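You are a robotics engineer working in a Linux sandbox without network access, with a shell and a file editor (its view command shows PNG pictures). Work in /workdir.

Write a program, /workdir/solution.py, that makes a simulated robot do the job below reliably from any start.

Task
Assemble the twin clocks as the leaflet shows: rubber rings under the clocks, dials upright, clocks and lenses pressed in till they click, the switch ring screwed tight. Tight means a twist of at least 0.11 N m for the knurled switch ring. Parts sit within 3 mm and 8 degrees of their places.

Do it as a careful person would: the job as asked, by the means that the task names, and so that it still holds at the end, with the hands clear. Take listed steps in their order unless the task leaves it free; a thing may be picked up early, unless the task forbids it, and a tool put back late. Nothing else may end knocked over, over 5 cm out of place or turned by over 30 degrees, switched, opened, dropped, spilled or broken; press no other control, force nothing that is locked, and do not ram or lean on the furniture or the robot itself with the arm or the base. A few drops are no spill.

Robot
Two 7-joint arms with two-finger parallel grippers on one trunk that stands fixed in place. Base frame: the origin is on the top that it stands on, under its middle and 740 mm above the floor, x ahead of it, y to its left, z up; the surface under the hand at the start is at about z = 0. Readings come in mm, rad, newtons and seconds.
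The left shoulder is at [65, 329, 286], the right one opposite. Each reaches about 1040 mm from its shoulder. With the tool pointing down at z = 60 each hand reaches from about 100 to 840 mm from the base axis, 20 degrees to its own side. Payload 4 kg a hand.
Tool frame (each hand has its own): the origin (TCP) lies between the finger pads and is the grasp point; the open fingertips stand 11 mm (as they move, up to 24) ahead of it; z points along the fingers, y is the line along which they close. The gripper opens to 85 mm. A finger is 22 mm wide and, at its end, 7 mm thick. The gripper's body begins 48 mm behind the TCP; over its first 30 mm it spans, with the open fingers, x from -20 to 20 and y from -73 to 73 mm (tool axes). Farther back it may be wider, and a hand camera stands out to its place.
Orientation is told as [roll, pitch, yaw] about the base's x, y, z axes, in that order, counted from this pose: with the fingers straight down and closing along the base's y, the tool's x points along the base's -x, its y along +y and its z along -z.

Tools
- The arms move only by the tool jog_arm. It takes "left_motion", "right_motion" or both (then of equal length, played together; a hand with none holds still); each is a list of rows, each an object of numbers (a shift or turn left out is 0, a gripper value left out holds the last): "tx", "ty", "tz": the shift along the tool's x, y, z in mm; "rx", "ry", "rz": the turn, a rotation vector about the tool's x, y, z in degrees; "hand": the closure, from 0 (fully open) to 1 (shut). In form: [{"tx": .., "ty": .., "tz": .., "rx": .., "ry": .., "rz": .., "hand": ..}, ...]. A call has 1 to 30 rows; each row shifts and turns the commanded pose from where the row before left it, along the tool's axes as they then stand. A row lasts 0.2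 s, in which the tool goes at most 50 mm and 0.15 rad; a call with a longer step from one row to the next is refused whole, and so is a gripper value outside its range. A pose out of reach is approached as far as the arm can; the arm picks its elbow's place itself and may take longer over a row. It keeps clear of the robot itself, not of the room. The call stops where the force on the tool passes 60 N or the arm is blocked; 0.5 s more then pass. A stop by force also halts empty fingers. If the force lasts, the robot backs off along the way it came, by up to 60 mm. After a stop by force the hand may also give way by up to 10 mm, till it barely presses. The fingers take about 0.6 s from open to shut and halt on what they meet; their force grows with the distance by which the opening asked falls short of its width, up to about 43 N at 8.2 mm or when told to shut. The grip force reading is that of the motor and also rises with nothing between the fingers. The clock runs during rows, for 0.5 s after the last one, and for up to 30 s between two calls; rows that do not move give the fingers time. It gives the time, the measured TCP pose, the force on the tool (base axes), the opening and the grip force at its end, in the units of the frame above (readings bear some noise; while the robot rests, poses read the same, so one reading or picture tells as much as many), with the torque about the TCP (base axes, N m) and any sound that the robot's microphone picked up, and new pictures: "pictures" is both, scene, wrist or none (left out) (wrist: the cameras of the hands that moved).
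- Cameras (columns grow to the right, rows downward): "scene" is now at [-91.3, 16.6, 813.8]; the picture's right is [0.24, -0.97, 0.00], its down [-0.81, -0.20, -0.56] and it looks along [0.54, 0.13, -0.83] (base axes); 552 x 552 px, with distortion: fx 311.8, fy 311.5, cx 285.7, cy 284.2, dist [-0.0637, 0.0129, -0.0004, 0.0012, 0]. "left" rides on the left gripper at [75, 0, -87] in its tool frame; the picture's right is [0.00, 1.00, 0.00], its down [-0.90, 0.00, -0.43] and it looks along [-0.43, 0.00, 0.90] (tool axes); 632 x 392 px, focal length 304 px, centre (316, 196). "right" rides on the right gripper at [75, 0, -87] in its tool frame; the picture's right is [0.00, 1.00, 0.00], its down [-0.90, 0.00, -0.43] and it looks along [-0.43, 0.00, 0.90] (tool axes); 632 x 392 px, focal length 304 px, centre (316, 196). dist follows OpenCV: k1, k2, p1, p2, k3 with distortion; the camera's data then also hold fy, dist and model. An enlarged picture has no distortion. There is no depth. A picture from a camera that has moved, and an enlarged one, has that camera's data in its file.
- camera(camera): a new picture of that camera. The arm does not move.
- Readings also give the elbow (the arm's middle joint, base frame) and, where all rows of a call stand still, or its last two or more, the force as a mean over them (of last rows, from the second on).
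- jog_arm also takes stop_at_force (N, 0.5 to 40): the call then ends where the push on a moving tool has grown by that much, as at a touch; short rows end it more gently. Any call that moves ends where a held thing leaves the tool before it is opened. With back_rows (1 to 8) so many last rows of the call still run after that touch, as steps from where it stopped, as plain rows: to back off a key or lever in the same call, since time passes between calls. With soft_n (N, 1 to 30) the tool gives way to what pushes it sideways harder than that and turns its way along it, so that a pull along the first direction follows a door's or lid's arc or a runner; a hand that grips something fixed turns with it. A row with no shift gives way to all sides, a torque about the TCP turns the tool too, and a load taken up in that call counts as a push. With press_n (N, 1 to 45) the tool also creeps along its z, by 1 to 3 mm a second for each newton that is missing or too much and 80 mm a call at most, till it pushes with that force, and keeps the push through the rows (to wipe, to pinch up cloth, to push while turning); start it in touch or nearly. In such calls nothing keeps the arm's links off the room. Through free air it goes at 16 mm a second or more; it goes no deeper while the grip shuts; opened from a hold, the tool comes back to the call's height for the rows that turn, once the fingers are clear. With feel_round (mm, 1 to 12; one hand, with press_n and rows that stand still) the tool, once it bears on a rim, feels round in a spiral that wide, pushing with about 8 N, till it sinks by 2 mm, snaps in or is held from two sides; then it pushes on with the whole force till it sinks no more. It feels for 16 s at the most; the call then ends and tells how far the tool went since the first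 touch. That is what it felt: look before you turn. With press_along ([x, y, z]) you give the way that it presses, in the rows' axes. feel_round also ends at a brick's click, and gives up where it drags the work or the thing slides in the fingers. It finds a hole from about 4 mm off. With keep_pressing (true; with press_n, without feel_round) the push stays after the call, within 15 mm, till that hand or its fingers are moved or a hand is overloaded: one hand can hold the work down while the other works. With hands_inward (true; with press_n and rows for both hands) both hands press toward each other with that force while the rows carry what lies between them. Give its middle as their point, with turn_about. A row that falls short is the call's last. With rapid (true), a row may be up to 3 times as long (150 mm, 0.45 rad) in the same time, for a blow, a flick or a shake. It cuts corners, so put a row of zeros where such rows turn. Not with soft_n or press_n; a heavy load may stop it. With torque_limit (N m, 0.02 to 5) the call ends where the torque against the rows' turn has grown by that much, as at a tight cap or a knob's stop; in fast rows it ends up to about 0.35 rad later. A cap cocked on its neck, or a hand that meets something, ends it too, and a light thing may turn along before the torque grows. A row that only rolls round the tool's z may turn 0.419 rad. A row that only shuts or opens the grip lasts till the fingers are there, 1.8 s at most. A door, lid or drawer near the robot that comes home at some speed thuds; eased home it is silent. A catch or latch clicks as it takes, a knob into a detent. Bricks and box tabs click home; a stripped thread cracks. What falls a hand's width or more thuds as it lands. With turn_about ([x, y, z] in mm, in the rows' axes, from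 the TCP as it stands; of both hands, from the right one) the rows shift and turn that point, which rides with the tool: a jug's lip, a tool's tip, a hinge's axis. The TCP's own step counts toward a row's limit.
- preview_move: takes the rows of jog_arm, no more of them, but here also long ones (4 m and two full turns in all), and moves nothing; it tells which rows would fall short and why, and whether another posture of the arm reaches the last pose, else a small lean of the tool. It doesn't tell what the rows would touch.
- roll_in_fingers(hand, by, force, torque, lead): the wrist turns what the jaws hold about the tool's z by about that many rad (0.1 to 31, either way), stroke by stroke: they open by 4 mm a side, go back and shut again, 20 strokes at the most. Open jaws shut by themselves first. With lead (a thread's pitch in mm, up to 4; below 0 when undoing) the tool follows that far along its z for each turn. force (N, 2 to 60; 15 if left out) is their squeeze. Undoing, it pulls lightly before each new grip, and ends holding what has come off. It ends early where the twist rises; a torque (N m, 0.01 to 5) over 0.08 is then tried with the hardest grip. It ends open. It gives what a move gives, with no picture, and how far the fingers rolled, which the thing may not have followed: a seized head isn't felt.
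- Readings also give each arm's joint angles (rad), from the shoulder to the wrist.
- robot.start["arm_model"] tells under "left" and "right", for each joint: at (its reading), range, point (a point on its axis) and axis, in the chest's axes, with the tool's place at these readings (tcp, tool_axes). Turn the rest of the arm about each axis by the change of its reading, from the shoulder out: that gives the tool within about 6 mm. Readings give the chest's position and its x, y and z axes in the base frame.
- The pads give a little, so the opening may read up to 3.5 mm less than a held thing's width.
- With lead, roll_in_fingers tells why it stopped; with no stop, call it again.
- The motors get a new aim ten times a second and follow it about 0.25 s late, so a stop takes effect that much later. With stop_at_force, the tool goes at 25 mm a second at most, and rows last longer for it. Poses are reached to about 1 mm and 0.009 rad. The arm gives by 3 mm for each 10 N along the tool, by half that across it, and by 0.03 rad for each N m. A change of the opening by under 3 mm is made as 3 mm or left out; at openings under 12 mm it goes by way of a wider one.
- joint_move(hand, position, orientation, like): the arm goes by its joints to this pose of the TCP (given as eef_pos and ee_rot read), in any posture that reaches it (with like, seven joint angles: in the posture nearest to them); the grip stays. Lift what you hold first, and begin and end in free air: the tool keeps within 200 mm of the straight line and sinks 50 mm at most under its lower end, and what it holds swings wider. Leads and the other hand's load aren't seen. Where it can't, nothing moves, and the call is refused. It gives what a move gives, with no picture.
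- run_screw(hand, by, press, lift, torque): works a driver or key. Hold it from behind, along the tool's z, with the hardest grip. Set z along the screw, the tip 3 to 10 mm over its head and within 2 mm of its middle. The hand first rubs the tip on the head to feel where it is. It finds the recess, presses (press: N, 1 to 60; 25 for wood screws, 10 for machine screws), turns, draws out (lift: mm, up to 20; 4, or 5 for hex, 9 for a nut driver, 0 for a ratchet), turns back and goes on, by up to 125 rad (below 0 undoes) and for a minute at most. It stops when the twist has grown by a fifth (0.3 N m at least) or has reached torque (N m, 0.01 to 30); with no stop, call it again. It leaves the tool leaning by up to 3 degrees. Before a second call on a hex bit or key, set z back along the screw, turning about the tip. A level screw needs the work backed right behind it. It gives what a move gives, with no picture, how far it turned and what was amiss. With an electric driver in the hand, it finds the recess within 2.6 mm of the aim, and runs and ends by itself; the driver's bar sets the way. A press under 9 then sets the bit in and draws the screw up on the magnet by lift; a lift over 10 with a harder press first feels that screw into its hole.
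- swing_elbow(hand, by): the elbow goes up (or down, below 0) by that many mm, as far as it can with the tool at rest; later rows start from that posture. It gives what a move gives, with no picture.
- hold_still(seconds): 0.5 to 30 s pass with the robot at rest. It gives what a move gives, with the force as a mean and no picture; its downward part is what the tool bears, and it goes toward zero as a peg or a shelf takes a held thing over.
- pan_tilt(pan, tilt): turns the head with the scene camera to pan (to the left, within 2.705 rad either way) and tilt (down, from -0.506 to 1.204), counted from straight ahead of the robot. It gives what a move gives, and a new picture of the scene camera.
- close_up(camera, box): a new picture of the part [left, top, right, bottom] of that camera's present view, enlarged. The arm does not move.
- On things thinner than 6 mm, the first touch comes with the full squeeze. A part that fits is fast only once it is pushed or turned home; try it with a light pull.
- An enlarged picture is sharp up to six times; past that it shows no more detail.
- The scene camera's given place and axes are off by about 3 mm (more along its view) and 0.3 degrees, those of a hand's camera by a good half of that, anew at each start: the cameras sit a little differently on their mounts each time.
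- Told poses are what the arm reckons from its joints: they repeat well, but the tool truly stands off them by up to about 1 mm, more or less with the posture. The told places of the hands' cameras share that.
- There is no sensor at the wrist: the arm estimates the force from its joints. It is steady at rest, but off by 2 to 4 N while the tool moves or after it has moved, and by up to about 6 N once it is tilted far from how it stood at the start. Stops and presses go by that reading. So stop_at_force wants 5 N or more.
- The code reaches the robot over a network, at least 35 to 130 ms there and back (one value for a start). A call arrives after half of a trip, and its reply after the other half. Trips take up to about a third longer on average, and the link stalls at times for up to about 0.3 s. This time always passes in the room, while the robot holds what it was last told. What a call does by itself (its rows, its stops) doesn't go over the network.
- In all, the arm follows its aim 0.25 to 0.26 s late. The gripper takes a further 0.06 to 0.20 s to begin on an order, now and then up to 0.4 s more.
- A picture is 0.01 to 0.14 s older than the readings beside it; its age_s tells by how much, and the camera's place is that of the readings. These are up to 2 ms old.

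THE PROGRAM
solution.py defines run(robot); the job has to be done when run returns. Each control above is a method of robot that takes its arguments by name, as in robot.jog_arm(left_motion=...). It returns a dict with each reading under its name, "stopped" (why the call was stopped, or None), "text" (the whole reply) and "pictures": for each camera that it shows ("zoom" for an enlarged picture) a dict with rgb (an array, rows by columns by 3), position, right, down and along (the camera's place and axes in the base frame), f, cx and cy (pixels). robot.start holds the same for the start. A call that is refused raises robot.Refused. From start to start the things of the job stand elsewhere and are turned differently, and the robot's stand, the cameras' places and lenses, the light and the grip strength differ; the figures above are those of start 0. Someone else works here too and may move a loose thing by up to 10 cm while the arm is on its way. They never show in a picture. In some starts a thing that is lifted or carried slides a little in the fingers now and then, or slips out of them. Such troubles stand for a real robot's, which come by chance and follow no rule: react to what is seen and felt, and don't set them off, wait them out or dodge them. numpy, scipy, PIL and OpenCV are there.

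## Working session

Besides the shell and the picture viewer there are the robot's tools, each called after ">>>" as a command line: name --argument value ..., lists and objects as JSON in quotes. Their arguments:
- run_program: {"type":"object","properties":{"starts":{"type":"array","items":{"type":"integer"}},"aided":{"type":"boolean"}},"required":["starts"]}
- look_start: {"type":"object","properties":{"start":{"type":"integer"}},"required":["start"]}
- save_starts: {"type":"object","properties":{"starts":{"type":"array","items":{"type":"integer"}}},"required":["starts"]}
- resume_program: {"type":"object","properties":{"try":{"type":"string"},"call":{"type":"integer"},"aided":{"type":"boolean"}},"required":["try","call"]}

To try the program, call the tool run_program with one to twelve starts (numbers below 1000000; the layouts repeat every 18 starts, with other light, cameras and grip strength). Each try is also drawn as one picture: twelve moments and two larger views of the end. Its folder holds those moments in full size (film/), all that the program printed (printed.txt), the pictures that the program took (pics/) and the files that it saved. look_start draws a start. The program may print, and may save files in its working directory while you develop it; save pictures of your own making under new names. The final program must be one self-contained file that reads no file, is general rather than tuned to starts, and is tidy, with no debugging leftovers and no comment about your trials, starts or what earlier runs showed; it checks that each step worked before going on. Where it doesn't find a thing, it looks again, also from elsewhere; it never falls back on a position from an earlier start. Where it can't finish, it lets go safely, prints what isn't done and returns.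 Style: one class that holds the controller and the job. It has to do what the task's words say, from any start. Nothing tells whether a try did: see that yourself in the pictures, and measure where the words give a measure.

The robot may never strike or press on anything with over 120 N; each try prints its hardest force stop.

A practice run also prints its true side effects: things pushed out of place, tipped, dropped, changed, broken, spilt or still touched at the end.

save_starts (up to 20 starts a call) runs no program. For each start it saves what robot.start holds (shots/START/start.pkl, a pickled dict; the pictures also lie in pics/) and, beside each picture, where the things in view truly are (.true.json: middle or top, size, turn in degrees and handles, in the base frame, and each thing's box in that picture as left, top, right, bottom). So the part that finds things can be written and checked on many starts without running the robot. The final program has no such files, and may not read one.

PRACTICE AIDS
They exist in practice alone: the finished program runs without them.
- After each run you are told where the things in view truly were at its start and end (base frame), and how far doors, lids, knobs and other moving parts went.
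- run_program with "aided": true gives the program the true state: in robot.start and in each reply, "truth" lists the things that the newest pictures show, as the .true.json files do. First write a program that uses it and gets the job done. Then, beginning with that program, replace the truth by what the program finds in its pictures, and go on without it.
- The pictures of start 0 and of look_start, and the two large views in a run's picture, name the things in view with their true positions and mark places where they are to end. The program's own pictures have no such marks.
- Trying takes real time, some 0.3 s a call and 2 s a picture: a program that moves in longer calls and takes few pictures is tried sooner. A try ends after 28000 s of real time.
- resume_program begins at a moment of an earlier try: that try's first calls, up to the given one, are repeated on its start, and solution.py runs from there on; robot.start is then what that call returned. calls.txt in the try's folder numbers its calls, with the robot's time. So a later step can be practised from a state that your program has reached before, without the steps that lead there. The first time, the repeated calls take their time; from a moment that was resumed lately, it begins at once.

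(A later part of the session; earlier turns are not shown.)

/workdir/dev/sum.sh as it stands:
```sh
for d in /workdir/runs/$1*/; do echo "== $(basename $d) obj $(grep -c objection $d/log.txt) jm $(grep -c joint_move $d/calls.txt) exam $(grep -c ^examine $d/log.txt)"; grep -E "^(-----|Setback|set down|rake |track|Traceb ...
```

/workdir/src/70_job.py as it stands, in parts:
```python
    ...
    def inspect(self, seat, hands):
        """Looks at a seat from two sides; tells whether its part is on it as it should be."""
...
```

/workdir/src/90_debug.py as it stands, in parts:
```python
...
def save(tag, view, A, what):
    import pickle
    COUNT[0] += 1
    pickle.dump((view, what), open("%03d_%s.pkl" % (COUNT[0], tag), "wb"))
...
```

```bash
cd /workdir && cat src/70_job.py src/90_debug.py
```

```text
    # --------------------------------------------------------------- fitting

    def seat_centre(self, seat, foot=None):
        height = (seat.foot if foot is None else foot) + SHAPES[seat.part].height / 2
        return self.placed(self.housing, [*seat.at, height])

    @staticmethod
    def beneath(seat):
        return [other for other in SEATS[:SEATS.index(seat)] if other.at == seat.at]

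    def needle_aim(self):
        return heading(self.housing[2] + NEEDLE_AT_REST)

    def fitting_rotation(self, near):
        """The tool's orientation, close to a given one, that holds the part upright and a dial the right way up."""
        grip = self.grip
        rotation = swing(near @ grip.axis, UP) @ near
        if grip.needle is not None:
            needle = rotation @ grip.needle
            rotation = turn(UP, np.arctan2(*self.needle_aim()[1::-1]) - np.arctan2(*needle[1::-1])) @ rotation
        return rotation

    def tool_over(self, seat, foot, rotation):
        return self.seat_centre(seat, foot) - rotation @ self.grip.centre

    def foot_height(self):
        position, rotation = self.pose(self.grip.hand)
        return (position + rotation @ self.grip.centre)[2] - SHAPES[self.grip.name].height / 2

    def carry_to(self, seat):
        """Carries the held part to where the hand's camera looks down on its seat; tells whether that is in reach."""
        hand = self.grip.hand
        level = max(top[0, 2] for top in self.fixtures()) + HEADWAY + 12
        turns = (0, 30, -30, 60, -60, 90, -90, 135, -135, 180) if self.grip.needle is None else (0,)
        rotations = [self.fitting_rotation(turn(UP, angle * DEG) @ self.pose(hand)[1]) for angle in turns]
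        rotations.sort(key=lambda rotation: self.wrist_strain(hand, rotation) > 0.3)
        for insist, batch in ((False, rotations), (True, rotations[:1])):
            for rotation in batch:
                above, home = (self.tool_over(seat, foot, rotation) for foot in (level, seat.foot))
                if self.travel(hand, above - 50 * rotation[:, 0], rotation, [(above, rotation), (home, rotation)], insist):
                    return True
        return False

    def sight_seat(self, seat):
        """Measures the housing past the held part."""
        hand = self.grip.hand
        position, rotation = self.pose(hand)
        view = self.close_up(hand, self.seat_centre(seat, seat.mouth), 70)
        view = self.masked(view, [self.load_points(self.grip) @ rotation.T + position])
        place, quality = self.track_housing([view], 15, np.arange(-9, 10, 1.5) * DEG, (4, 3, 2.5, 2, 1.5, 1, 1), 0.4)
        log("sight seat", (place - self.housing) * [1, 1, 57.3], quality)
        save("seat", view, self, (housing_model(self.fitted), place))
        for other in self.beneath(seat):
            centre = self.placed(place, [*other.at, self.seat_centre(other)[2]])
            log("beneath", self.likeness(other.part, [view], centre, UP))
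            if self.likeness(other.part, [view], centre, UP)[0, 1] < -0.1:
                self.fitted.remove(other)
                raise Setback(f"the {other.label} is gone")
        if quality < 0.4:
            raise Setback("the housing is not where it was")
        self.housing = place

    def press(self, hand, force, **options):
        """Presses straight down."""
        down = (self.pose(hand)[1].T @ -UP).tolist()
        reply = self.jog(hand, [{}] * 10, press_n=force, press_along=down, **options)
        log("press", force, options, self.pose(hand)[0], np.array(self.state[hand + "_ee_rot"]) / DEG, self.state[hand + "_contact_force"], brief(reply))

    def enter(self, seat):
        """Lowers the held part into the mouth of its seat, feeling for it if it does not slip in."""
        hand, kind = self.grip.hand, KIND[seat.part]
        position, rotation = self.pose(hand)
        rotation = self.fitting_rotation(rotation)
        level = self.foot_height()
        above, near = ((self.tool_over(seat, foot, rotation), rotation) for foot in (level, seat.mouth + 8))
        self.glide(hand, self.line(self.pose(hand), above, 20) + self.line(above, near, 15))
        inside = max(seat.foot + 3, seat.mouth - 20) if kind == "clock" else seat.mouth - 5
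        self.check_grip()
        self.begun.add(seat.label)
        self.clicked = False
        self.feel_towards(hand, self.tool_over(seat, inside, rotation), rotation, 3)
        log("enter foot", self.foot_height(), inside, np.array(self.state[hand + "_ee_rot"]) / DEG, self.state[hand + "_contact_force"], brief(self.state))
        if self.foot_height() > inside + 2.2:
            self.press(hand, 10, feel_round=4)
            log("felt foot", self.foot_height())
        if self.foot_height() > seat.mouth - 2:
            self.grip.for_fitting = False
            raise Setback(f"the {seat.label} does not go in")

    def lower_onto(self, seat, hand, height, start):
        """Brings the empty, upright tool down over a seat."""
        rotation = swing(self.pose(hand)[1][:, 2], -UP) @ self.pose(hand)[1]
        position = np.r_[self.seat_centre(seat)[:2], height]
        if not self.travel(hand, position + start * UP, rotation, [(position, rotation)]):
            raise Setback(f"the {seat.label} is out of reach")
        self.feel_towards(hand, position, rotation)

    def push_home(self, seat, hand):
        """Presses on the top of a lens or on the bezel of a clock with the fingertips; tells whether it clicked."""
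        width = 44 if KIND[seat.part] == "clock" else 0
        self.clicked = False
        self.open_to(hand, width)
        self.lower_onto(seat, hand, seat.foot + SHAPES[seat.part].height + tip_reach(width) + 2, 30)
        self.press(hand, 34)
        self.withdraw(hand)
        return self.clicked

    def tighten(self, hand):
        """Screws the switch ring down; tells whether the twist rose to the torque.

        A ring that only spins is that much likelier to lie upside down."""
        for _ in range(3):
            self.state = self.robot.roll_in_fingers(hand=hand, by=10, force=30, lead=THREAD_PITCH,
                                                    torque=TIGHTENING_TORQUE)
            log("roll", self.pose(hand)[0], brief(self.state))
            if self.state["stopped"]:
                break
        tight = "rose to the torque" in self.state["text"]
        if not tight:
            self.ring_top = self.ring_top - UP
        self.open_to(hand, 44)
        self.withdraw(hand)
        return tight

    def square_dial(self):
        """Takes a last look at a clock in its cup, as it may have turned in the fingers, and sets its dial upright."""
        self.look_in_hand()
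        position, rotation = self.pose(self.grip.hand)
        error = self.dial_error(rotation @ self.grip.needle)
        log("square", error / DEG)
        if abs(error) > 1.5 * DEG:
            self.move(self.grip.hand, position, turn(UP, -error) @ rotation)

    def fasten(self, seat):
        hand, kind = self.grip.hand, KIND[seat.part]
        self.enter(seat)
        if kind == "clock":
            self.square_dial()
        if not self.clicked:
            self.press(hand, HOLDS[kind].force)
        log("pressed foot", self.foot_height(), seat.foot)
        if kind == "switch ring":
            self.grip = None
            fast = self.tighten(hand)
        else:
            self.let_go(10)
            fast = self.clicked or kind == "rubber ring" or self.push_home(seat, hand)
        if fast:
            self.fastened.add(seat.label)

    def dial_error(self, needle):
        return wrap(np.arctan2(*needle[1::-1]) - self.housing[2] - NEEDLE_AT_REST)

    def inspect(self, seat, hands):
        """Looks at a seat from two sides; tells whether its part is on it as it should be."""
        centre, kind = self.seat_centre(seat), KIND[seat.part]
        views = self.two_views(centre, SHAPES[seat.part].size + 14, hands)
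        if not views:
            raise Setback(f"the {seat.label} can not be looked at")
        part = self.refine(seat.part, views, centre, UP, (2, 2, 2, 0.06, 0.06))
        for view in views: save("inspect", view, self, part)
        truly(self, seat.part, centre, np.eye(3))
        miss, tilt = part.centre - centre, angle_between(part.axis, UP)
        log("sits?", seat.label, miss, tilt / DEG, part.scores.ravel())
        if kind == "clock":
            needle, clarity, _ = self.read_dial(views, part)
            log("dial error", self.dial_error(needle) / DEG, clarity)
            if clarity > 0.1 and abs(self.dial_error(needle)) > 7 * DEG:
                return False
        depth, lean = (2.5, 4 * DEG) if SHAPES[seat.part].bore else (4.5, 8 * DEG)
        return self.plausible(part) and np.linalg.norm(miss[:2]) < 3.5 and abs(miss[2]) < depth and tilt < lean

    def finish_in_place(self, seat, part):
        """Fastens a part that is on its seat already; tells whether that was what it needed."""
        hand, kind = part.views[0].camera, KIND[seat.part]
        miss = part.centre - self.seat_centre(seat)
        if np.linalg.norm(miss[:2]) > 3.5 or miss[2] > 5 or not self.upright(part):
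            return False
        if kind == "rubber ring":
            return self.inspect(seat, [hand])
        if kind == "clock" and abs(self.dial_error(part.needle)) > 6.5 * DEG:
            return False
        if seat.label in self.fastened:
            return True
        if kind == "switch ring":
            self.open_to(hand, 44)
            self.lower_onto(seat, hand, part.centre[2] - 3 + tip_reach(31), 30)
            return self.tighten(hand)
        return self.push_home(seat, hand)

    def fetch(self, seat, part):
        """Takes a part up, or else gets it to where it can be taken up next time."""
        self.begun.discard(seat.label)
        self.fastened.discard(seat.label)
        self.last_seen[part.name] = part.centre
        grasp = self.approach(self.grasps(part, seat, True)) or self.approach(self.grasps(part, seat, False))
        if not grasp:
            self.rake(part)
        elif not self.pick(part, grasp) and seat.part != "switch ring":
            self.fastened.add(seat.label)

    def advance(self, seat):
        """One round towards filling a seat; tells whether it is filled."""
        self.survey()
        if not self.grip:
            part = self.find(seat)
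            if self.finish_in_place(seat, part):
                return True
            self.fetch(seat, part)
        if not self.grip:
            return False
        hand = self.grip.hand
        if self.grip.for_fitting and self.grip.name == seat.part and self.carry_to(seat):
            self.sight_seat(seat)
            self.look_in_hand()
            if self.grip.for_fitting:
                self.fasten(seat)
                if seat.label not in self.fastened or not self.inspect(seat, [hand, *HANDS]):
                    raise Setback(f"the {seat.label} is not home")
                return True
        else:
            self.look_in_hand()
        self.set_down()
        return False

    def recover(self):
        """After a setback: notes a part that is lost, and lifts both hands clear."""
        grip = self.grip
        if grip:
            self.state = self.robot.hold_still(seconds=1.5)
            log("recover width", self.width(grip.hand), self.pose(grip.hand)[0], brief(self.state))
            if abs(self.width(grip.hand) - grip.width) > 3.2:
                position, rotation = self.pose(grip.hand)
                below = position + rotation @ grip.centre
                self.last_seen[grip.name] = np.r_[below[:2], self.height_at(below) + SHAPES[grip.name].height / 2]
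                self.open_to(grip.hand, grip.width + 15)
                self.grip = None
        for hand in HANDS:
            points = self.tool_points(self.width(hand), self.holding(hand))
            if self.clearance([self.pose(hand)], points, self.airspace) < 3 * HEADWAY:
                self.withdraw(hand)

    def attempt(self, step, *arguments):
        """Runs a step and gives its result; after a setback it gets the hands clear and gives None."""
        try:
            return step(*arguments)
        except (Setback, self.robot.Refused, ValueError, cv2.error) as setback:
            log(f"Setback: {setback}", trace(setback))
            if step != self.recover:
                self.attempt(self.recover)
        return None

    def let_down(self):
        """Lowers what is still held till it touches, beside the work, and lets go of it."""
        hand = self.grip.hand
        self.park(hand)
        position, rotation = self.pose(hand)
        self.feel_towards(hand, np.r_[position[:2], 20], rotation)
        self.let_go(12)

    def next_seat(self, rounds):
        """The first seat in the leaflet's order that is open and still worth a try."""
        for seat in SEATS:
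            ready = all(other in self.fitted for other in self.beneath(seat))
            if seat not in self.fitted and ready and rounds.count(seat) < ROUNDS:
                return seat
        return None

    def assemble(self):
        rounds = []
        if any(self.attempt(self.learn_bench, pan) for pan in (0.15, 0.15, 0.4, -0.1)):
            while seat := self.next_seat(rounds):
                rounds.append(seat)
                log("-----", seat.label, self.state["clock"])
                if self.attempt(self.advance, seat):
                    self.fitted.append(seat)
                    self.last_seen.pop(seat.part, None)
        for step in (self.set_down, self.let_down):
            if self.grip:
                self.attempt(step)
        for hand in HANDS:
            self.attempt(self.park, hand)
        missing = [seat.label for seat in SEATS if seat not in self.fitted]
        print("Not done: " + ", ".join(missing) if missing else "The twin clocks are assembled.")


def run(robot):
    ClockAssembler(robot).assemble()


ROUNDS = 12
np.set_printoptions(precision=2, suppress=True, linewidth=200)
COUNT = [0]
LOG = open('log.txt', 'w')
def log(*a):
    print(*[round(float(x), 2) if isinstance(x, (float, np.floating)) else x for x in a], file=LOG, flush=True)
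def brief(reply):
    return [l[:230] for l in reply["text"].splitlines() if any(k in l for k in ("heard", "stopped", "first touch", "rolled"))]
def save(tag, view, A, what):
    import pickle
    COUNT[0] += 1
    pickle.dump((view, what), open("%03d_%s.pkl" % (COUNT[0], tag), "wb"))
NAMES = {'green lamp lens': 'green lens', 'orange lamp lens': 'orange lens', 'blue lamp lens': 'blue lens', 'rubber mounting ring': 'rubber ring',
         'knurled switch ring': 'switch ring', 'black speedometer': 'black clock', 'white rev counter': 'white clock'}
def _enlarged(self, camera, box):
    reply = self.robot.close_up(camera=camera, box=[int(round(edge)) for edge in box])
    self.truth = reply.get("truth") or []
    return self.view(camera, reply["pictures"]["zoom"])
ClockAssembler.enlarged = _enlarged
def truly(A, name, centre, rotation):
    for t in A.truth:
        if NAMES.get(t["name"]) == name and np.linalg.norm(t["centre"] - centre) < 40:
            log("   TRUE", (t["centre"] - centre) @ rotation, "tilt", t["tilt"], "yaw", t["yaw"])
_shortfall = ClockAssembler.shortfall
def _logged(self, hand, path):
    text = _shortfall(self, hand, path)
    if text:
        log("   objection", hand, path[-1][0].round(), path[-1][1][:, 2], path[-1][1][:, 0], " ".join(text.split())[:260])
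    return text
ClockAssembler.shortfall = _logged
_routes = ClockAssembler.routes
def _r(self, hand, goal):
    n = 0
    for path in _routes(self, hand, goal):
        n += 1
        yield path
    if not n:
        log("   no route", hand, goal[0], goal[1][:, 2], goal[1][:, 0], "from", self.pose(hand)[0])
ClockAssembler.routes = _r

def trace(e):
    import traceback
    return traceback.format_exc() if isinstance(e, (ValueError, cv2.error)) else ""
JL = open('joints.txt', 'w')
_jog = ClockAssembler.jog
def _j(self, hand, rows, **o):
    r = _jog(self, hand, rows, **o)
    p, R = self.pose(hand)
    if "heard" in r["text"]: log("      HEARD", hand, len(rows), list(o), p, brief(r), r.get("heard"))
    print(round(r["clock"], 1), hand[0], len(rows), p.round(), R[:, 2], round(np.arctan2(-R[1, 0], -R[0, 0]) / DEG), np.array(r[hand + "_joint angles"]), np.array(r[hand + "_elbow"]).round(), file=JL, flush=True)
    return r
ClockAssembler.jog = _j

PRESET, LAST = 0, 0
if PRESET or LAST:
    _init = ClockAssembler.__init__
    def _i(self, robot):
        _init(self, robot)
        self.fitted = SEATS[:PRESET]; self.begun.add(SEATS[PRESET].label)
    ClockAssembler.__init__ = _i
    SEATS = SEATS[:LAST or 8]
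```

```bash
cd /workdir && sh dev/sum.sh 032 && grep -A3 -E "^----- green" runs/032_start219/log.txt | head; grep -E "TRUE|sits\?" runs/032_start219/log.txt | head -12; grep -h -E "^square|^dial error" runs/032*/log.txt | tr '\n' ';'; echo; grep -h -E "^(calibrate|head|spot housing)" runs/032*/log.txt | cut -c1-150
```

```text
== 032_start115 obj 9 jm 0 exam 9
[green 41] [orange 74] [blue 115] [switch 161] [rubber 299] [rubber 334] [black 369] [white 413] 
   set down at [336.09 -83.92  18.  ] tool z [ 0.66 -0.38 -0.65] axis [-0.  0.  1.] [white 456] 
== 032_start116 obj 5 jm 0 exam 10
[green 42] [orange 79] [blue 123] [switch 167] [rubber 301] [rubber 341] 
   set down at [ 224.03 -112.74   18.  ] tool z [ 0.13  0.08 -0.99] axis [-0.  0.  1.] [rubber 389] [black 427] [white 470] 
== 032_start209 obj 2 jm 0 exam 11
[green 48] 
   Setback: the fingers did not close on the green lens  [green 76] [orange 115] [blue 155] 
   set down at [380.11 309.29  18.  ] tool z [-0.66 -0.01 -0.75] axis [0. 0. 1.] [blue 213] [switch 255] 
   Setback: the right: row 4 (right hand): the held thing left the tool;  [switch 285] [rubber 418] [rubber 454] [black 495] [white 536] 
== 032_start216 obj 8 jm 0 exam 10
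[green 42] [orange 86] [blue 126] 
   set down at [261.42  24.65  18.  ] tool z [ 0.18 -0.3  -0.94] axis [ 0.47 -0.81 -0.34] [blue 188] 
   set down at [246.69 -80.38  18.  ] tool z [ 0.61 -0.61 -0.5 ] axis [0. 0. 1.] [blue 235] [switch 281] [rubber 412] [rubber 455] [black 493] [white 534] 
== 032_start219 obj 2 jm 0 exam 9
[green 50] [orange 89] [blue 134] 
   set down at [290.84 -95.1   18.  ] tool z [-0.24  0.24 -0.94] axis [-0.  0.  1.] [blue 176] [switch 218] [rubber 353] [rubber 389] [black 425] [white 467] 
== 032_start230 obj 0 jm 0 exam 9
[green 42] [orange 79] [blue 119] [switch 162] [rubber 297] [rubber 339] [black 380] [white 421] 
   Setback: the fingers met something on their way to the white clock  [white 442] 
----- green lens 50.0
survey [ 0.04 -0.03 -0.  ] 0.85
examine green lens [226.87 318.64  33.  ] -> [222.65 315.89  30.  ] [-0.  0.  1.] [0.71 0.44 0.75 0.38]
options 24 ['r0.7', 'r0.7', 'r0.7', 'r0.7']
   TRUE [0.18 0.   0.7 ] tilt 2 yaw -89.0
   TRUE [-0.59  0.05  0.  ] tilt 0 yaw -89.0
sits? green lens [-0.07  0.14  1.44] 0.23 [0.74 0.44 0.69 0.47]
   TRUE [ 0.42 -0.78  0.7 ] tilt 1 yaw 93.0
   TRUE [-0.59 -0.09  0.  ] tilt 0 yaw 93.0
sits? orange lens [-0.11 -0.    1.46] 0.38 [0.82 0.36 0.72 0.31]
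   TRUE [ 0.13 -0.82  0.37] tilt 0 yaw 89.0
   TRUE [ 0.26 -0.16 -0.7 ] tilt 3 yaw 150.0
   TRUE [-0.76 -0.2   0.  ] tilt 0 yaw 150.0
sits? blue lens [-0.23  0.12  1.26] 0.25 [0.79 0.49 0.7  0.45]
   TRUE [-0.4  -0.07  0.2 ] tilt 0 yaw -89.0
   TRUE [-1.05 -0.54  0.  ] tilt 0 yaw -88.0
square 0.35;dial error 1.14 1.07;square 0.17;dial error 0.07 0.88;square -0.33;dial error -0.91 1.17;square 0.18;dial error 0.27 1.01;square -0.03;dial error 0.12 0.73;square -0.22;dial error 0.52 0.75;square 0.24;dial error -0.54 0.82;square 0.17;dial error -0.19 0.9;square 0.04;dial error -0.4 0.91;square -0.02;dial error 0.05 0.64;square -0.4;dial error -1.06 1.15;square 0.26;dial error 0.5 0.96;
spot housing [320. 104.   0.] 2.18
calibrate left 3 [318.64  99.35   0.  ] 0.85 [ 0.88  1.95 -1.71  1.31  0.39  0.24]
calibrate right 3 [319.05 100.42   0.  ] 0.85 [-0.67 -0.84 -4.06  1.45 -0.43 -0.21]
head 0.9
spot housing [260.   58.5   0.1] 2.13
calibrate left 3 [266.55  61.75   0.08] 0.9 [ 0.88  1.86 -2.46  1.96  0.49  0.34]
calibrate right 3 [267.72  61.88   0.09] 0.91 [ 0.81  1.45 -0.85  0.26 -0.86 -0.35]
head 0.92
spot housing [312. 148.   0.] 2.15
calibrate left 3 [319.36 149.91  -0.  ] 0.93 [-0.99  1.03 -4.03 -0.14 -0.43 -0.2 ]
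calibrate right 3 [318.88 149.71   0.  ] 0.93 [ 1.86  0.58 -0.65  0.31  0.22  0.12]
head 0.82
spot housing [316. 152.   0.] 2.21
calibrate left 3 [320.24 149.99   0.  ] 0.9 [ 0.13 -1.11 -2.19  1.31  0.87  0.47]
calibrate right 3 [319.54 149.52   0.  ] 0.9 [ 0.31  0.13 -2.34  0.96 -0.03  0.01]
head 0.85
spot housing [322.5 152.    0. ] 2.21
calibrate left 3 [317.99 149.88  -0.  ] 0.9 [-0.15  0.49  3.21  0.79  0.11  0.07]
calibrate right 3 [319.28 149.72  -0.  ] 0.92 [ 0.29  1.    3.51  1.45 -0.05  0.04]
head 0.86
spot housing [272.   45.5   0. ] 2.13
calibrate left 3 [268.41  51.68  -0.  ] 0.91 [ 1.2   0.78 -2.27  0.57 -0.53 -0.23]
calibrate right 3 [269.25  51.5    0.  ] 0.9 [-0.22  2.06  2.48  0.67 -0.42 -0.22]
head 0.87
```

View /workdir/runs/032_start219/film.png

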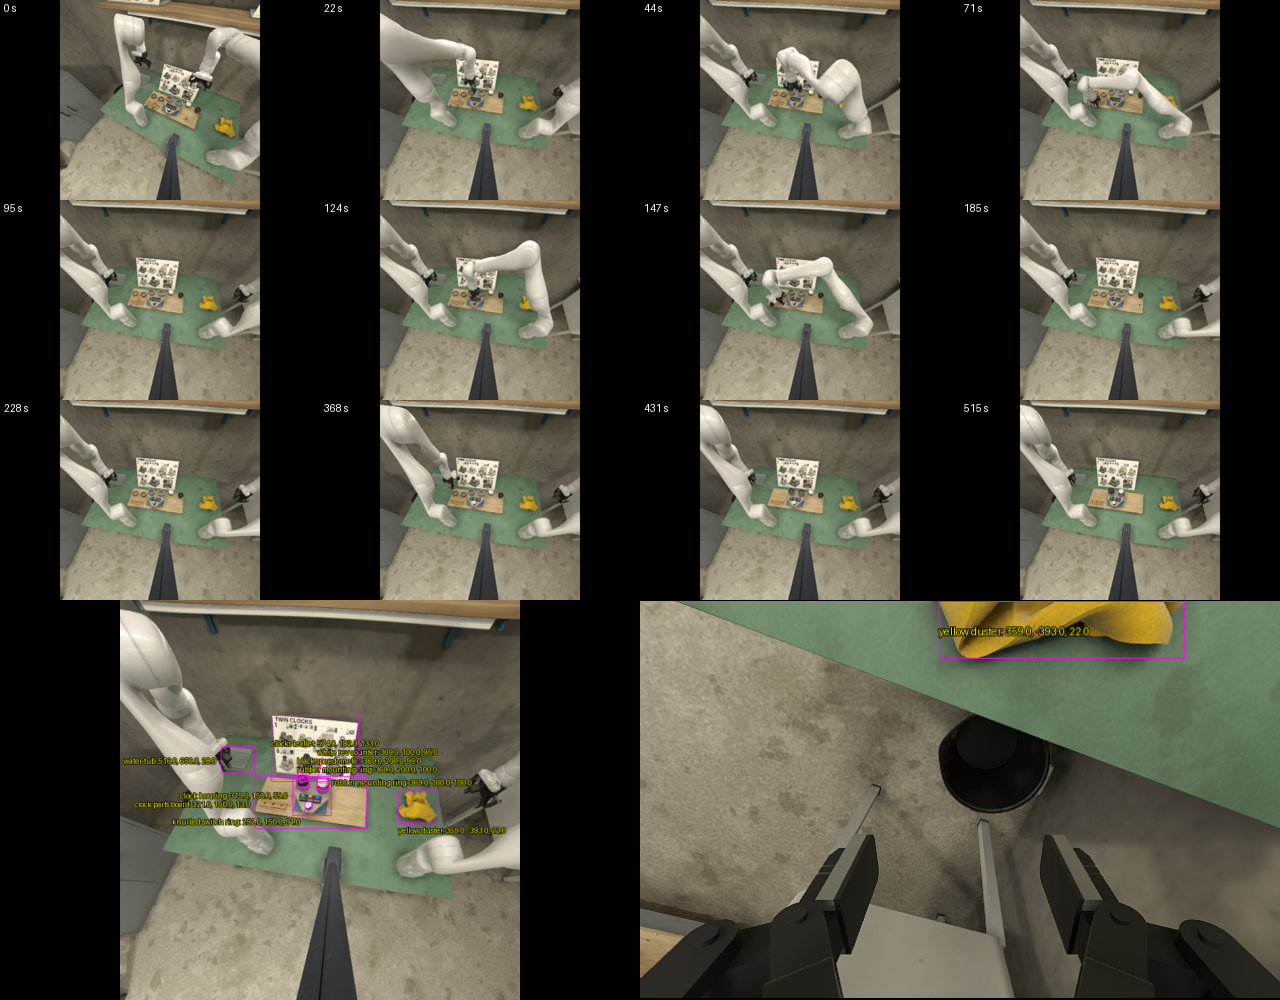

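```bash
cd /workdir && ls runs/032_start219/film | tail -4; grep -B8 -A8 "did not close" runs/032_start209/log.txt | cut -c1-200; echo ......; grep -B8 -A8 "left the tool" runs/032_start209/log.txt | cut -c1-200;  echo ......; grep -B10 -A8 "met something" runs/032_start230/log.txt | cut -c1-200
```

```text
08_228s.png
09_368s.png
10_431s.png
11_515s.png
----- green lens 48.2
survey [ 0.05  0.02 -0.  ] 0.82
examine green lens [288.14 354.5   33.  ] -> [291.11 355.95  30.  ] [ 0. -0.  1.] [0.72 0.41 0.46 0.38]
options 0 []
options 30 ['l0.5', 'l0.6', 'l0.6', 'l0.6']
grasp left [ 0.86  0.   19.71] [-0.34  0.   -0.94] tool z [-0.34 -0.01 -0.94] x [ 0.94  0.02 -0.34] 34.6 0.5
confirm [-0.78 -0.08  0.  ] [0.65 0.38] 0.24
closed 0.0 35.4 [1.1, -0.9, 1.1]
Setback: the fingers did not close on the green lens 
----- green lens 76.5
survey [ 0.05  0.03 -0.  ] 0.83
examine green lens [355.96 308.9   33.  ] -> [358.13 310.39  30.  ] [ 0. -0.  1.] [0.66 0.35 0.68 0.43]
options 30 ['l0.6', 'l0.6', 'l0.6', 'l0.6']
grasp left [ 0.    0.   24.36] [ 0.  0. -1.] tool z [-0.  0. -1.] x [-0.4  -0.92 -0.  ] 34.6 0.65
confirm [ 0.43 -0.07 -0.  ] [0.73 0.45] 0.2
closed 17.6 44.0 [0.9, -2.3, 1.0]
width 17.2
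......
survey [-0.71 -0.23  0.  ] 0.82
examine switch ring [266.93 -31.09  25.  ] -> [266.09 -30.41  23.  ] [0. 0. 1.] [0.77 0.46 0.51 0.39]
   face 0.96 1.0
   face 0.84 1.0
options 30 ['r0.8', 'r0.8', 'r0.8', 'r0.8']
grasp right [ 0.    0.   20.41] [ 0.  0. -1.] tool z [ 0.  0. -1.] x [-0.37  0.93  0.  ] 48 0.75
confirm [-0.07 -0.11  0.  ] [0.63 0.44] 0.21
closed 31.6 44.3 [0.1, -1.1, 2.5]
Setback: the right arm was stopped on its way: stopped in row 4 (right hand): the held thing left the tool; the commanded pose is now the measured one 
recover width 0.0 [265.9 -30.2 126.8] []
----- switch ring 285.5
survey [-0.77 -0.17  0.  ] 0.81
examine switch ring [268.2  -29.32  25.  ] -> [266.83 -29.    23.  ] [-0.  0.  1.] [0.76 0.46 0.54 0.39]
   face 0.96 1.0
   face 0.84 0.99
options 30 ['r0.8', 'r0.8', 'r0.8', 'r0.8']
grasp right [ 0.    0.   20.41] [ 0.  0. -1.] tool z [ 0. -0. -1.] x [-0.27  0.96 -0.  ] 48 0.75
......
track [ 1.3  -0.38  0.  ] 0.69 [ 1.3  -0.38  0.  ] 0.69
survey [ 1.3  -0.38  0.  ] 0.69
examine white clock [327.93 -92.17  53.  ] -> [316.47 -93.56  42.  ] [0. 0. 1.] [0.7  0.5  0.7  0.49]
dial 109.99 0.56 white clock
options 30 ['r0.0', 'r0.0', 'r0.0', 'r0.0']
grasp right [ 0.    0.   31.59] [ 0.  0. -1.] tool z [-0. -0. -1.] x [-0.46  0.89  0.  ] 73 0.0
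confirm [-0.13  0.27 -0.  ] [0.65 0.47] 0.06
   touch [-0.14 -1.11  7.81] [2.2, -1.2, 3.5] stopped in row 2 (right hand): the force on the tool changed by as much as was asked; the commanded pose now lies on the row's line, as far along as t
   touch [-0.54 -1.01  8.01] [1.7, -1.1, 4.2] stopped in row 4 (right hand): the force on the tool changed by as much as was asked; the commanded pose now lies on the row's line, as far along as t
down [-0.54 -1.01  8.01] [1.7, -1.1, 4.2]
Setback: the fingers met something on their way to the white clock 
----- white clock 442.0
track [ 1.3  -0.38  0.  ] 0.69 [ 1.3  -0.38  0.  ] 0.69
survey [ 1.3  -0.38  0.  ] 0.69
examine white clock [ 273.82 -106.38   53.  ] -> [ 263.97 -106.87   42.  ] [-0. -0.  1.] [0.68 0.51 0.6  0.42]
dial 109.38 0.86 white clock
options 30 ['l0.0', 'l0.0', 'l0.0', 'l0.0']
grasp left [ 0.    0.   31.59] [ 0.  0. -1.] tool z [ 0.  0. -1.] x [ 0.49 -0.87 -0.  ] 73 0.0
confirm [ 0.01 -0.18  0.  ] [0.61 0.48] 0.09
```

```bash
cd /workdir && python - <<'E'
from PIL import Image
import glob
fs=sorted(glob.glob('runs/032_start219/pics/*.png'))
print(fs[-6:])
ims=[Image.open(f).convert('RGB') for f in fs if 'zoom' in f][-4:]
W=sum(i.width*380//i.height for i in ims)
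o=Image.new('RGB',(W,380));x=0
for i in ims:
    j=i.resize((i.width*380//i.height,380));o.paste(j,(x,0));x+=j.width
o.save('dev/v/a.png');print(o.size)
E
```

```text
['runs/032_start219/pics/351_zoom.png', 'runs/032_start219/pics/359_zoom.png', 'runs/032_start219/pics/360_zoom.png', 'runs/032_start219/pics/363_zoom.png', 'runs/032_start219/pics/370_zoom.png', 'runs/032_start219/pics/373_zoom.png']Traceback (most recent call last):
  File "<stdin>", line 10, in <module>
    fp = builtins.open(filename, "w+b")
FileNotFoundError: [Errno 2] No such file or directory: 'dev/v/a.png'
```

```bash
cd /workdir && ls; python - <<'E'
from PIL import Image
import glob
fs=sorted(glob.glob('runs/032_start219/pics/*.png'))
ims=[Image.open(f).convert('RGB') for f in fs if 'zoom' in f][-4:-1]
W=sum(i.width*300//i.height for i in ims)
o=Image.new('RGB',(W,300));x=0
for i in ims:
    j=i.resize((i.width*300//i.height,300));o.paste(j,(x,0));x+=j.width
o.save('v/a.png');print(o.size)
E
```

```text
build.sh
data
dev
pics
runs
shots
solution.py
src
src_v29
start0
v
(1449, 300)
```

View /workdir/v/a.png

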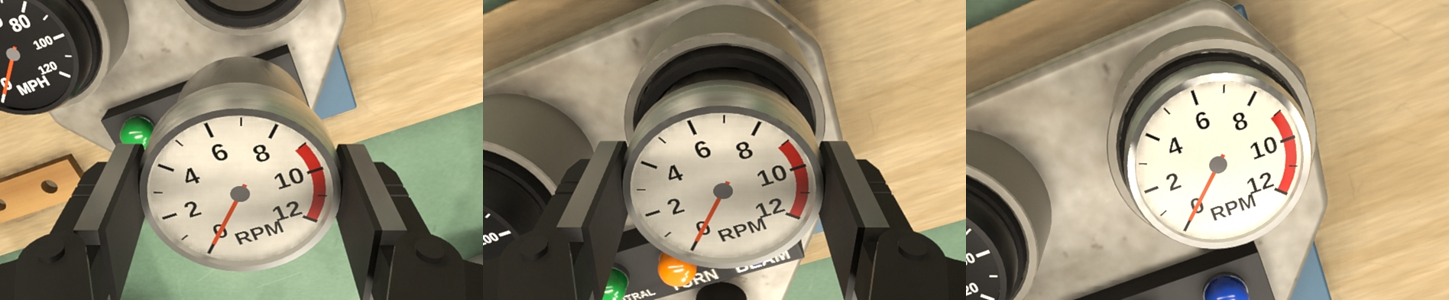

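```bash
cd /workdir
grep -B7 -A5 "did not close" runs/029_start112/log.txt | cut -c1-170; echo ......; sed -n '/^----- rubber/,/^----- black/p' runs/029_start113/log.txt | grep -E "^(-----|examine|Setback|set down|closed|confirm)" | cut -c1-170; echo ......; grep -B7 -A5 "did not close" runs/029_start113/log.txt | cut -c1-170; head -3 runs/029_start113/printed.txt
```

```text
----- rubber ring under the black clock 291.7
survey [ 0.14  0.23 -0.  ] 0.87
examine rubber ring [398.19 236.95  23.  ] -> [399.73 236.14  23.5 ] [-0.  0.  1.] [0.91 0.52 0.93 0.53]
options 30 ['l0.0', 'l0.0', 'l0.0', 'l0.0']
grasp left [ 0.   27.   24.72] [ 0.  0. -1.] tool z [ 0. -0. -1.] x [ 0.48 -0.87  0.  ] 23.7 0.0
confirm [-0.65 -0.02  0.  ] [0.85 0.5 ] 0.0
closed 0.0 32.9 [0.0, -0.4, 1.3]
Setback: the fingers did not close on the rubber ring 
----- rubber ring under the black clock 315.2
survey [ 0.15  0.19 -0.  ] 0.86
examine rubber ring [360.3  143.34  23.  ] -> [361.86 142.86  23.5 ] [-0.  0.  1.] [0.87 0.51 0.93 0.32]
options 30 ['r0.0', 'r0.0', 'r0.0', 'r0.0']
grasp right [ 0.   27.   24.72] [ 0.  0. -1.] tool z [ 0. -0. -1.] x [-0.23  0.97 -0.  ] 23.7 0.0
......
----- rubber ring under the black clock 303.5
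examine rubber ring [ 365.05 -200.89   33.  ] -> [ 359.36 -185.96   34.29] [-0.8  -0.23  0.56] [ 0.16 -0.22  0.23  0.11]
examine rubber ring [380.79 290.83  23.  ] -> [380.7  291.55  23.5 ] [-0.  0.  1.] [0.91 0.42 0.92 0.39]
confirm [ 0.3  -0.29  0.  ] [0.9  0.49] 0.01
closed 6.8 42.7 [-0.9, 0.1, -0.9]
----- rubber ring under the white clock 384.9
examine rubber ring [ 363.34 -199.63   33.  ] -> [ 359.68 -186.29   34.13] [-0.8  -0.26  0.55] [ 0.18 -0.23  0.22  0.15]
examine rubber ring [ 38.56 539.79  15.  ] -> [ 56.69 558.08  35.88] [-0.01  0.    1.  ] [ 0.   -0.37  0.   -0.41]
examine rubber ring [360.79 192.2   23.  ] -> [361.39 192.91  23.5 ] [0. 0. 1.] [0.9  0.38 0.93 0.25]
confirm [-0.37 -0.16  0.  ] [0.85 0.36] 0.01
closed 7.2 42.9 [0.2, -1.4, 0.1]
----- black clock 471.7
......
survey [ 0.47  0.16 -0.  ] 0.8
examine black clock [ 356.84 -197.76   53.  ] -> [ 348.88 -189.28   42.  ] [-0.  0.  1.] [ 0.79  0.    0.67 -0.05]
dial 122.98 0.73 black clock
options 30 ['r0.2', 'r0.2', 'r0.2', 'r0.2']
grasp right [ 0.    0.   31.59] [ 0.  0. -1.] tool z [ 0. -0. -1.] x [0.35 0.94 0.  ] 73 0.24
confirm [-0.21 -0.06 -0.  ] [0.75 0.2 ] 0.1
closed 0.0 34.6 [0.4, -2.0, 1.8]
Setback: the fingers did not close on the black clock 
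----- black clock 495.8
track [ 0.47  0.16 -0.  ] 0.79 [ 0.46  0.15 -0.  ] 0.79
survey [ 0.47  0.16 -0.  ] 0.79
examine black clock [ 372.41 -140.68   53.  ] -> [ 362.23 -134.86   42.  ] [-0. -0.  1.] [ 0.78 -0.03  0.68 -0.04]
dial 118.2 0.88 black clock
The twin clocks are assembled.
```

```bash
cd /workdir && for f in runs/02[1-9]*/log.txt runs/03*/log.txt; do awk -v f=$(basename $(dirname $f)) '/^-----/{s=$2" "$3} /^grasp/{g=$0} /left the tool|has left the fingers|slipped out/{m=substr($0,1,60); getline; print f, s, "|", m, "|", substr($0,1,60)}' $f; done | grep -v touch; ls runs | wc -l; python -c "import pyflakes" ; awk 'length>120{print FILENAME": "FNR": "length}' src/[0-7]*.py
```

```text
021_start12 switch ring | Setback: the left arm was stopped on its way: stopped in row | recover width 0.0 [ 215.6 -128.5  125.3] []
021_start12 switch ring | Setback: the left arm was stopped on its way: stopped in row | recover width 0.0 [ 214.1 -130.3  124.2] []
021_start12 rubber ring | Setback: the right arm was stopped on its way: stopped in ro | recover width 0.0 [299.9 260.1  64.3] []
021_start12 rubber ring | Setback: the right arm was stopped on its way: stopped in ro | recover width 0.0 [330.  205.7 113.4] []
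021_start6 rubber ring | Setback: the left arm was stopped on its way: stopped in row | recover width 0.0 [409.6 190.9 130.1] []
022_start5 rubber ring | Setback: the right arm was stopped on its way: stopped in ro | recover width 0.0 [364.6 -56.7 158.7] []
022_start8 rubber ring | Setback: the right arm was stopped on its way: stopped in ro | recover width 0.0 [247.5 283.5 131.2] []
022_start8 rubber ring | Setback: the left arm was stopped on its way: stopped in row | recover width 0.0 [366.9  48.  157.5] []
024_start17 blue lens | Setback: the right arm was stopped on its way: stopped in ro | recover width 0.0 [325.3 279.2  70. ] []
024_start20 switch ring | Setback: the left arm was stopped on its way: stopped in row | recover width 0.0 [ 266.9 -130.5  124.6] []
024_start20 switch ring | Setback: the left arm was stopped on its way: stopped in row | recover width 0.0 [ 269.1 -131.6  124.1] []
024_start26 black clock | Setback: the left arm was stopped on its way: stopped in row | ----- black clock 509.3
024_start3 switch ring | Setback: the right arm was stopped on its way: stopped in ro | recover width 0.0 [265.9 -29.3 125. ] []
024_start3 switch ring | Setback: the right arm was stopped on its way: stopped in ro | recover width 0.0 [252.6 150.3 195.2] []
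027_start3 switch ring | Setback: the left arm was stopped on its way: stopped in row | recover width 0.0 [247.1 -18.8 126.5] []
032_start209 switch ring | Setback: the right arm was stopped on its way: stopped in ro | recover width 0.0 [265.9 -30.2 126.8] []
76
src/06_models.py: 27: 121
src/10_motion.py: 74: 122
src/45_survey.py: 31: 124
src/60_grasp.py: 93: 121
src/60_grasp.py: 137: 121
src/60_grasp.py: 150: 127
src/60_grasp.py: 165: 126
src/60_grasp.py: 210: 122
src/60_grasp.py: 222: 124
src/60_grasp.py: 267: 134
src/70_job.py: 40: 123
src/70_job.py: 67: 153
src/70_job.py: 82: 155Traceback (most recent call last):
  File "<string>", line 1, in <module>
    import pyflakes
ModuleNotFoundError: No module named 'pyflakes'
```

```bash
cd /workdir && cp -r src src_v32 && python - <<'E'
import sys
sys.path.insert(0,'/workdir/dev')
from ed import sub, method
import inspect, ed
print(inspect.getsource(ed))
E
```

```text
import re
def sub(f,a,b,n=1):
    f='/workdir/src/'+f
    s=open(f).read(); assert s.count(a)>=1,(f,a); assert n==0 or s.count(a)==1,(f,a,s.count(a)); open(f,'w').write(s.replace(a,b))
def method(f,name,new):
    f='/workdir/src/'+f
    s=open(f).read()
    m=re.search(r'(    @staticmethod\n)?    def '+name+r'\(.*?\n(?=\n    (?:@staticmethod|def |# ---)|\n\ndef |\n*\Z)',s,re.S); assert m,name
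    new=new.strip('\n')
    open(f,'w').write(s[:m.start()]+(new+'\n'+s[m.end():] if new else s[m.end()+1:]))
```

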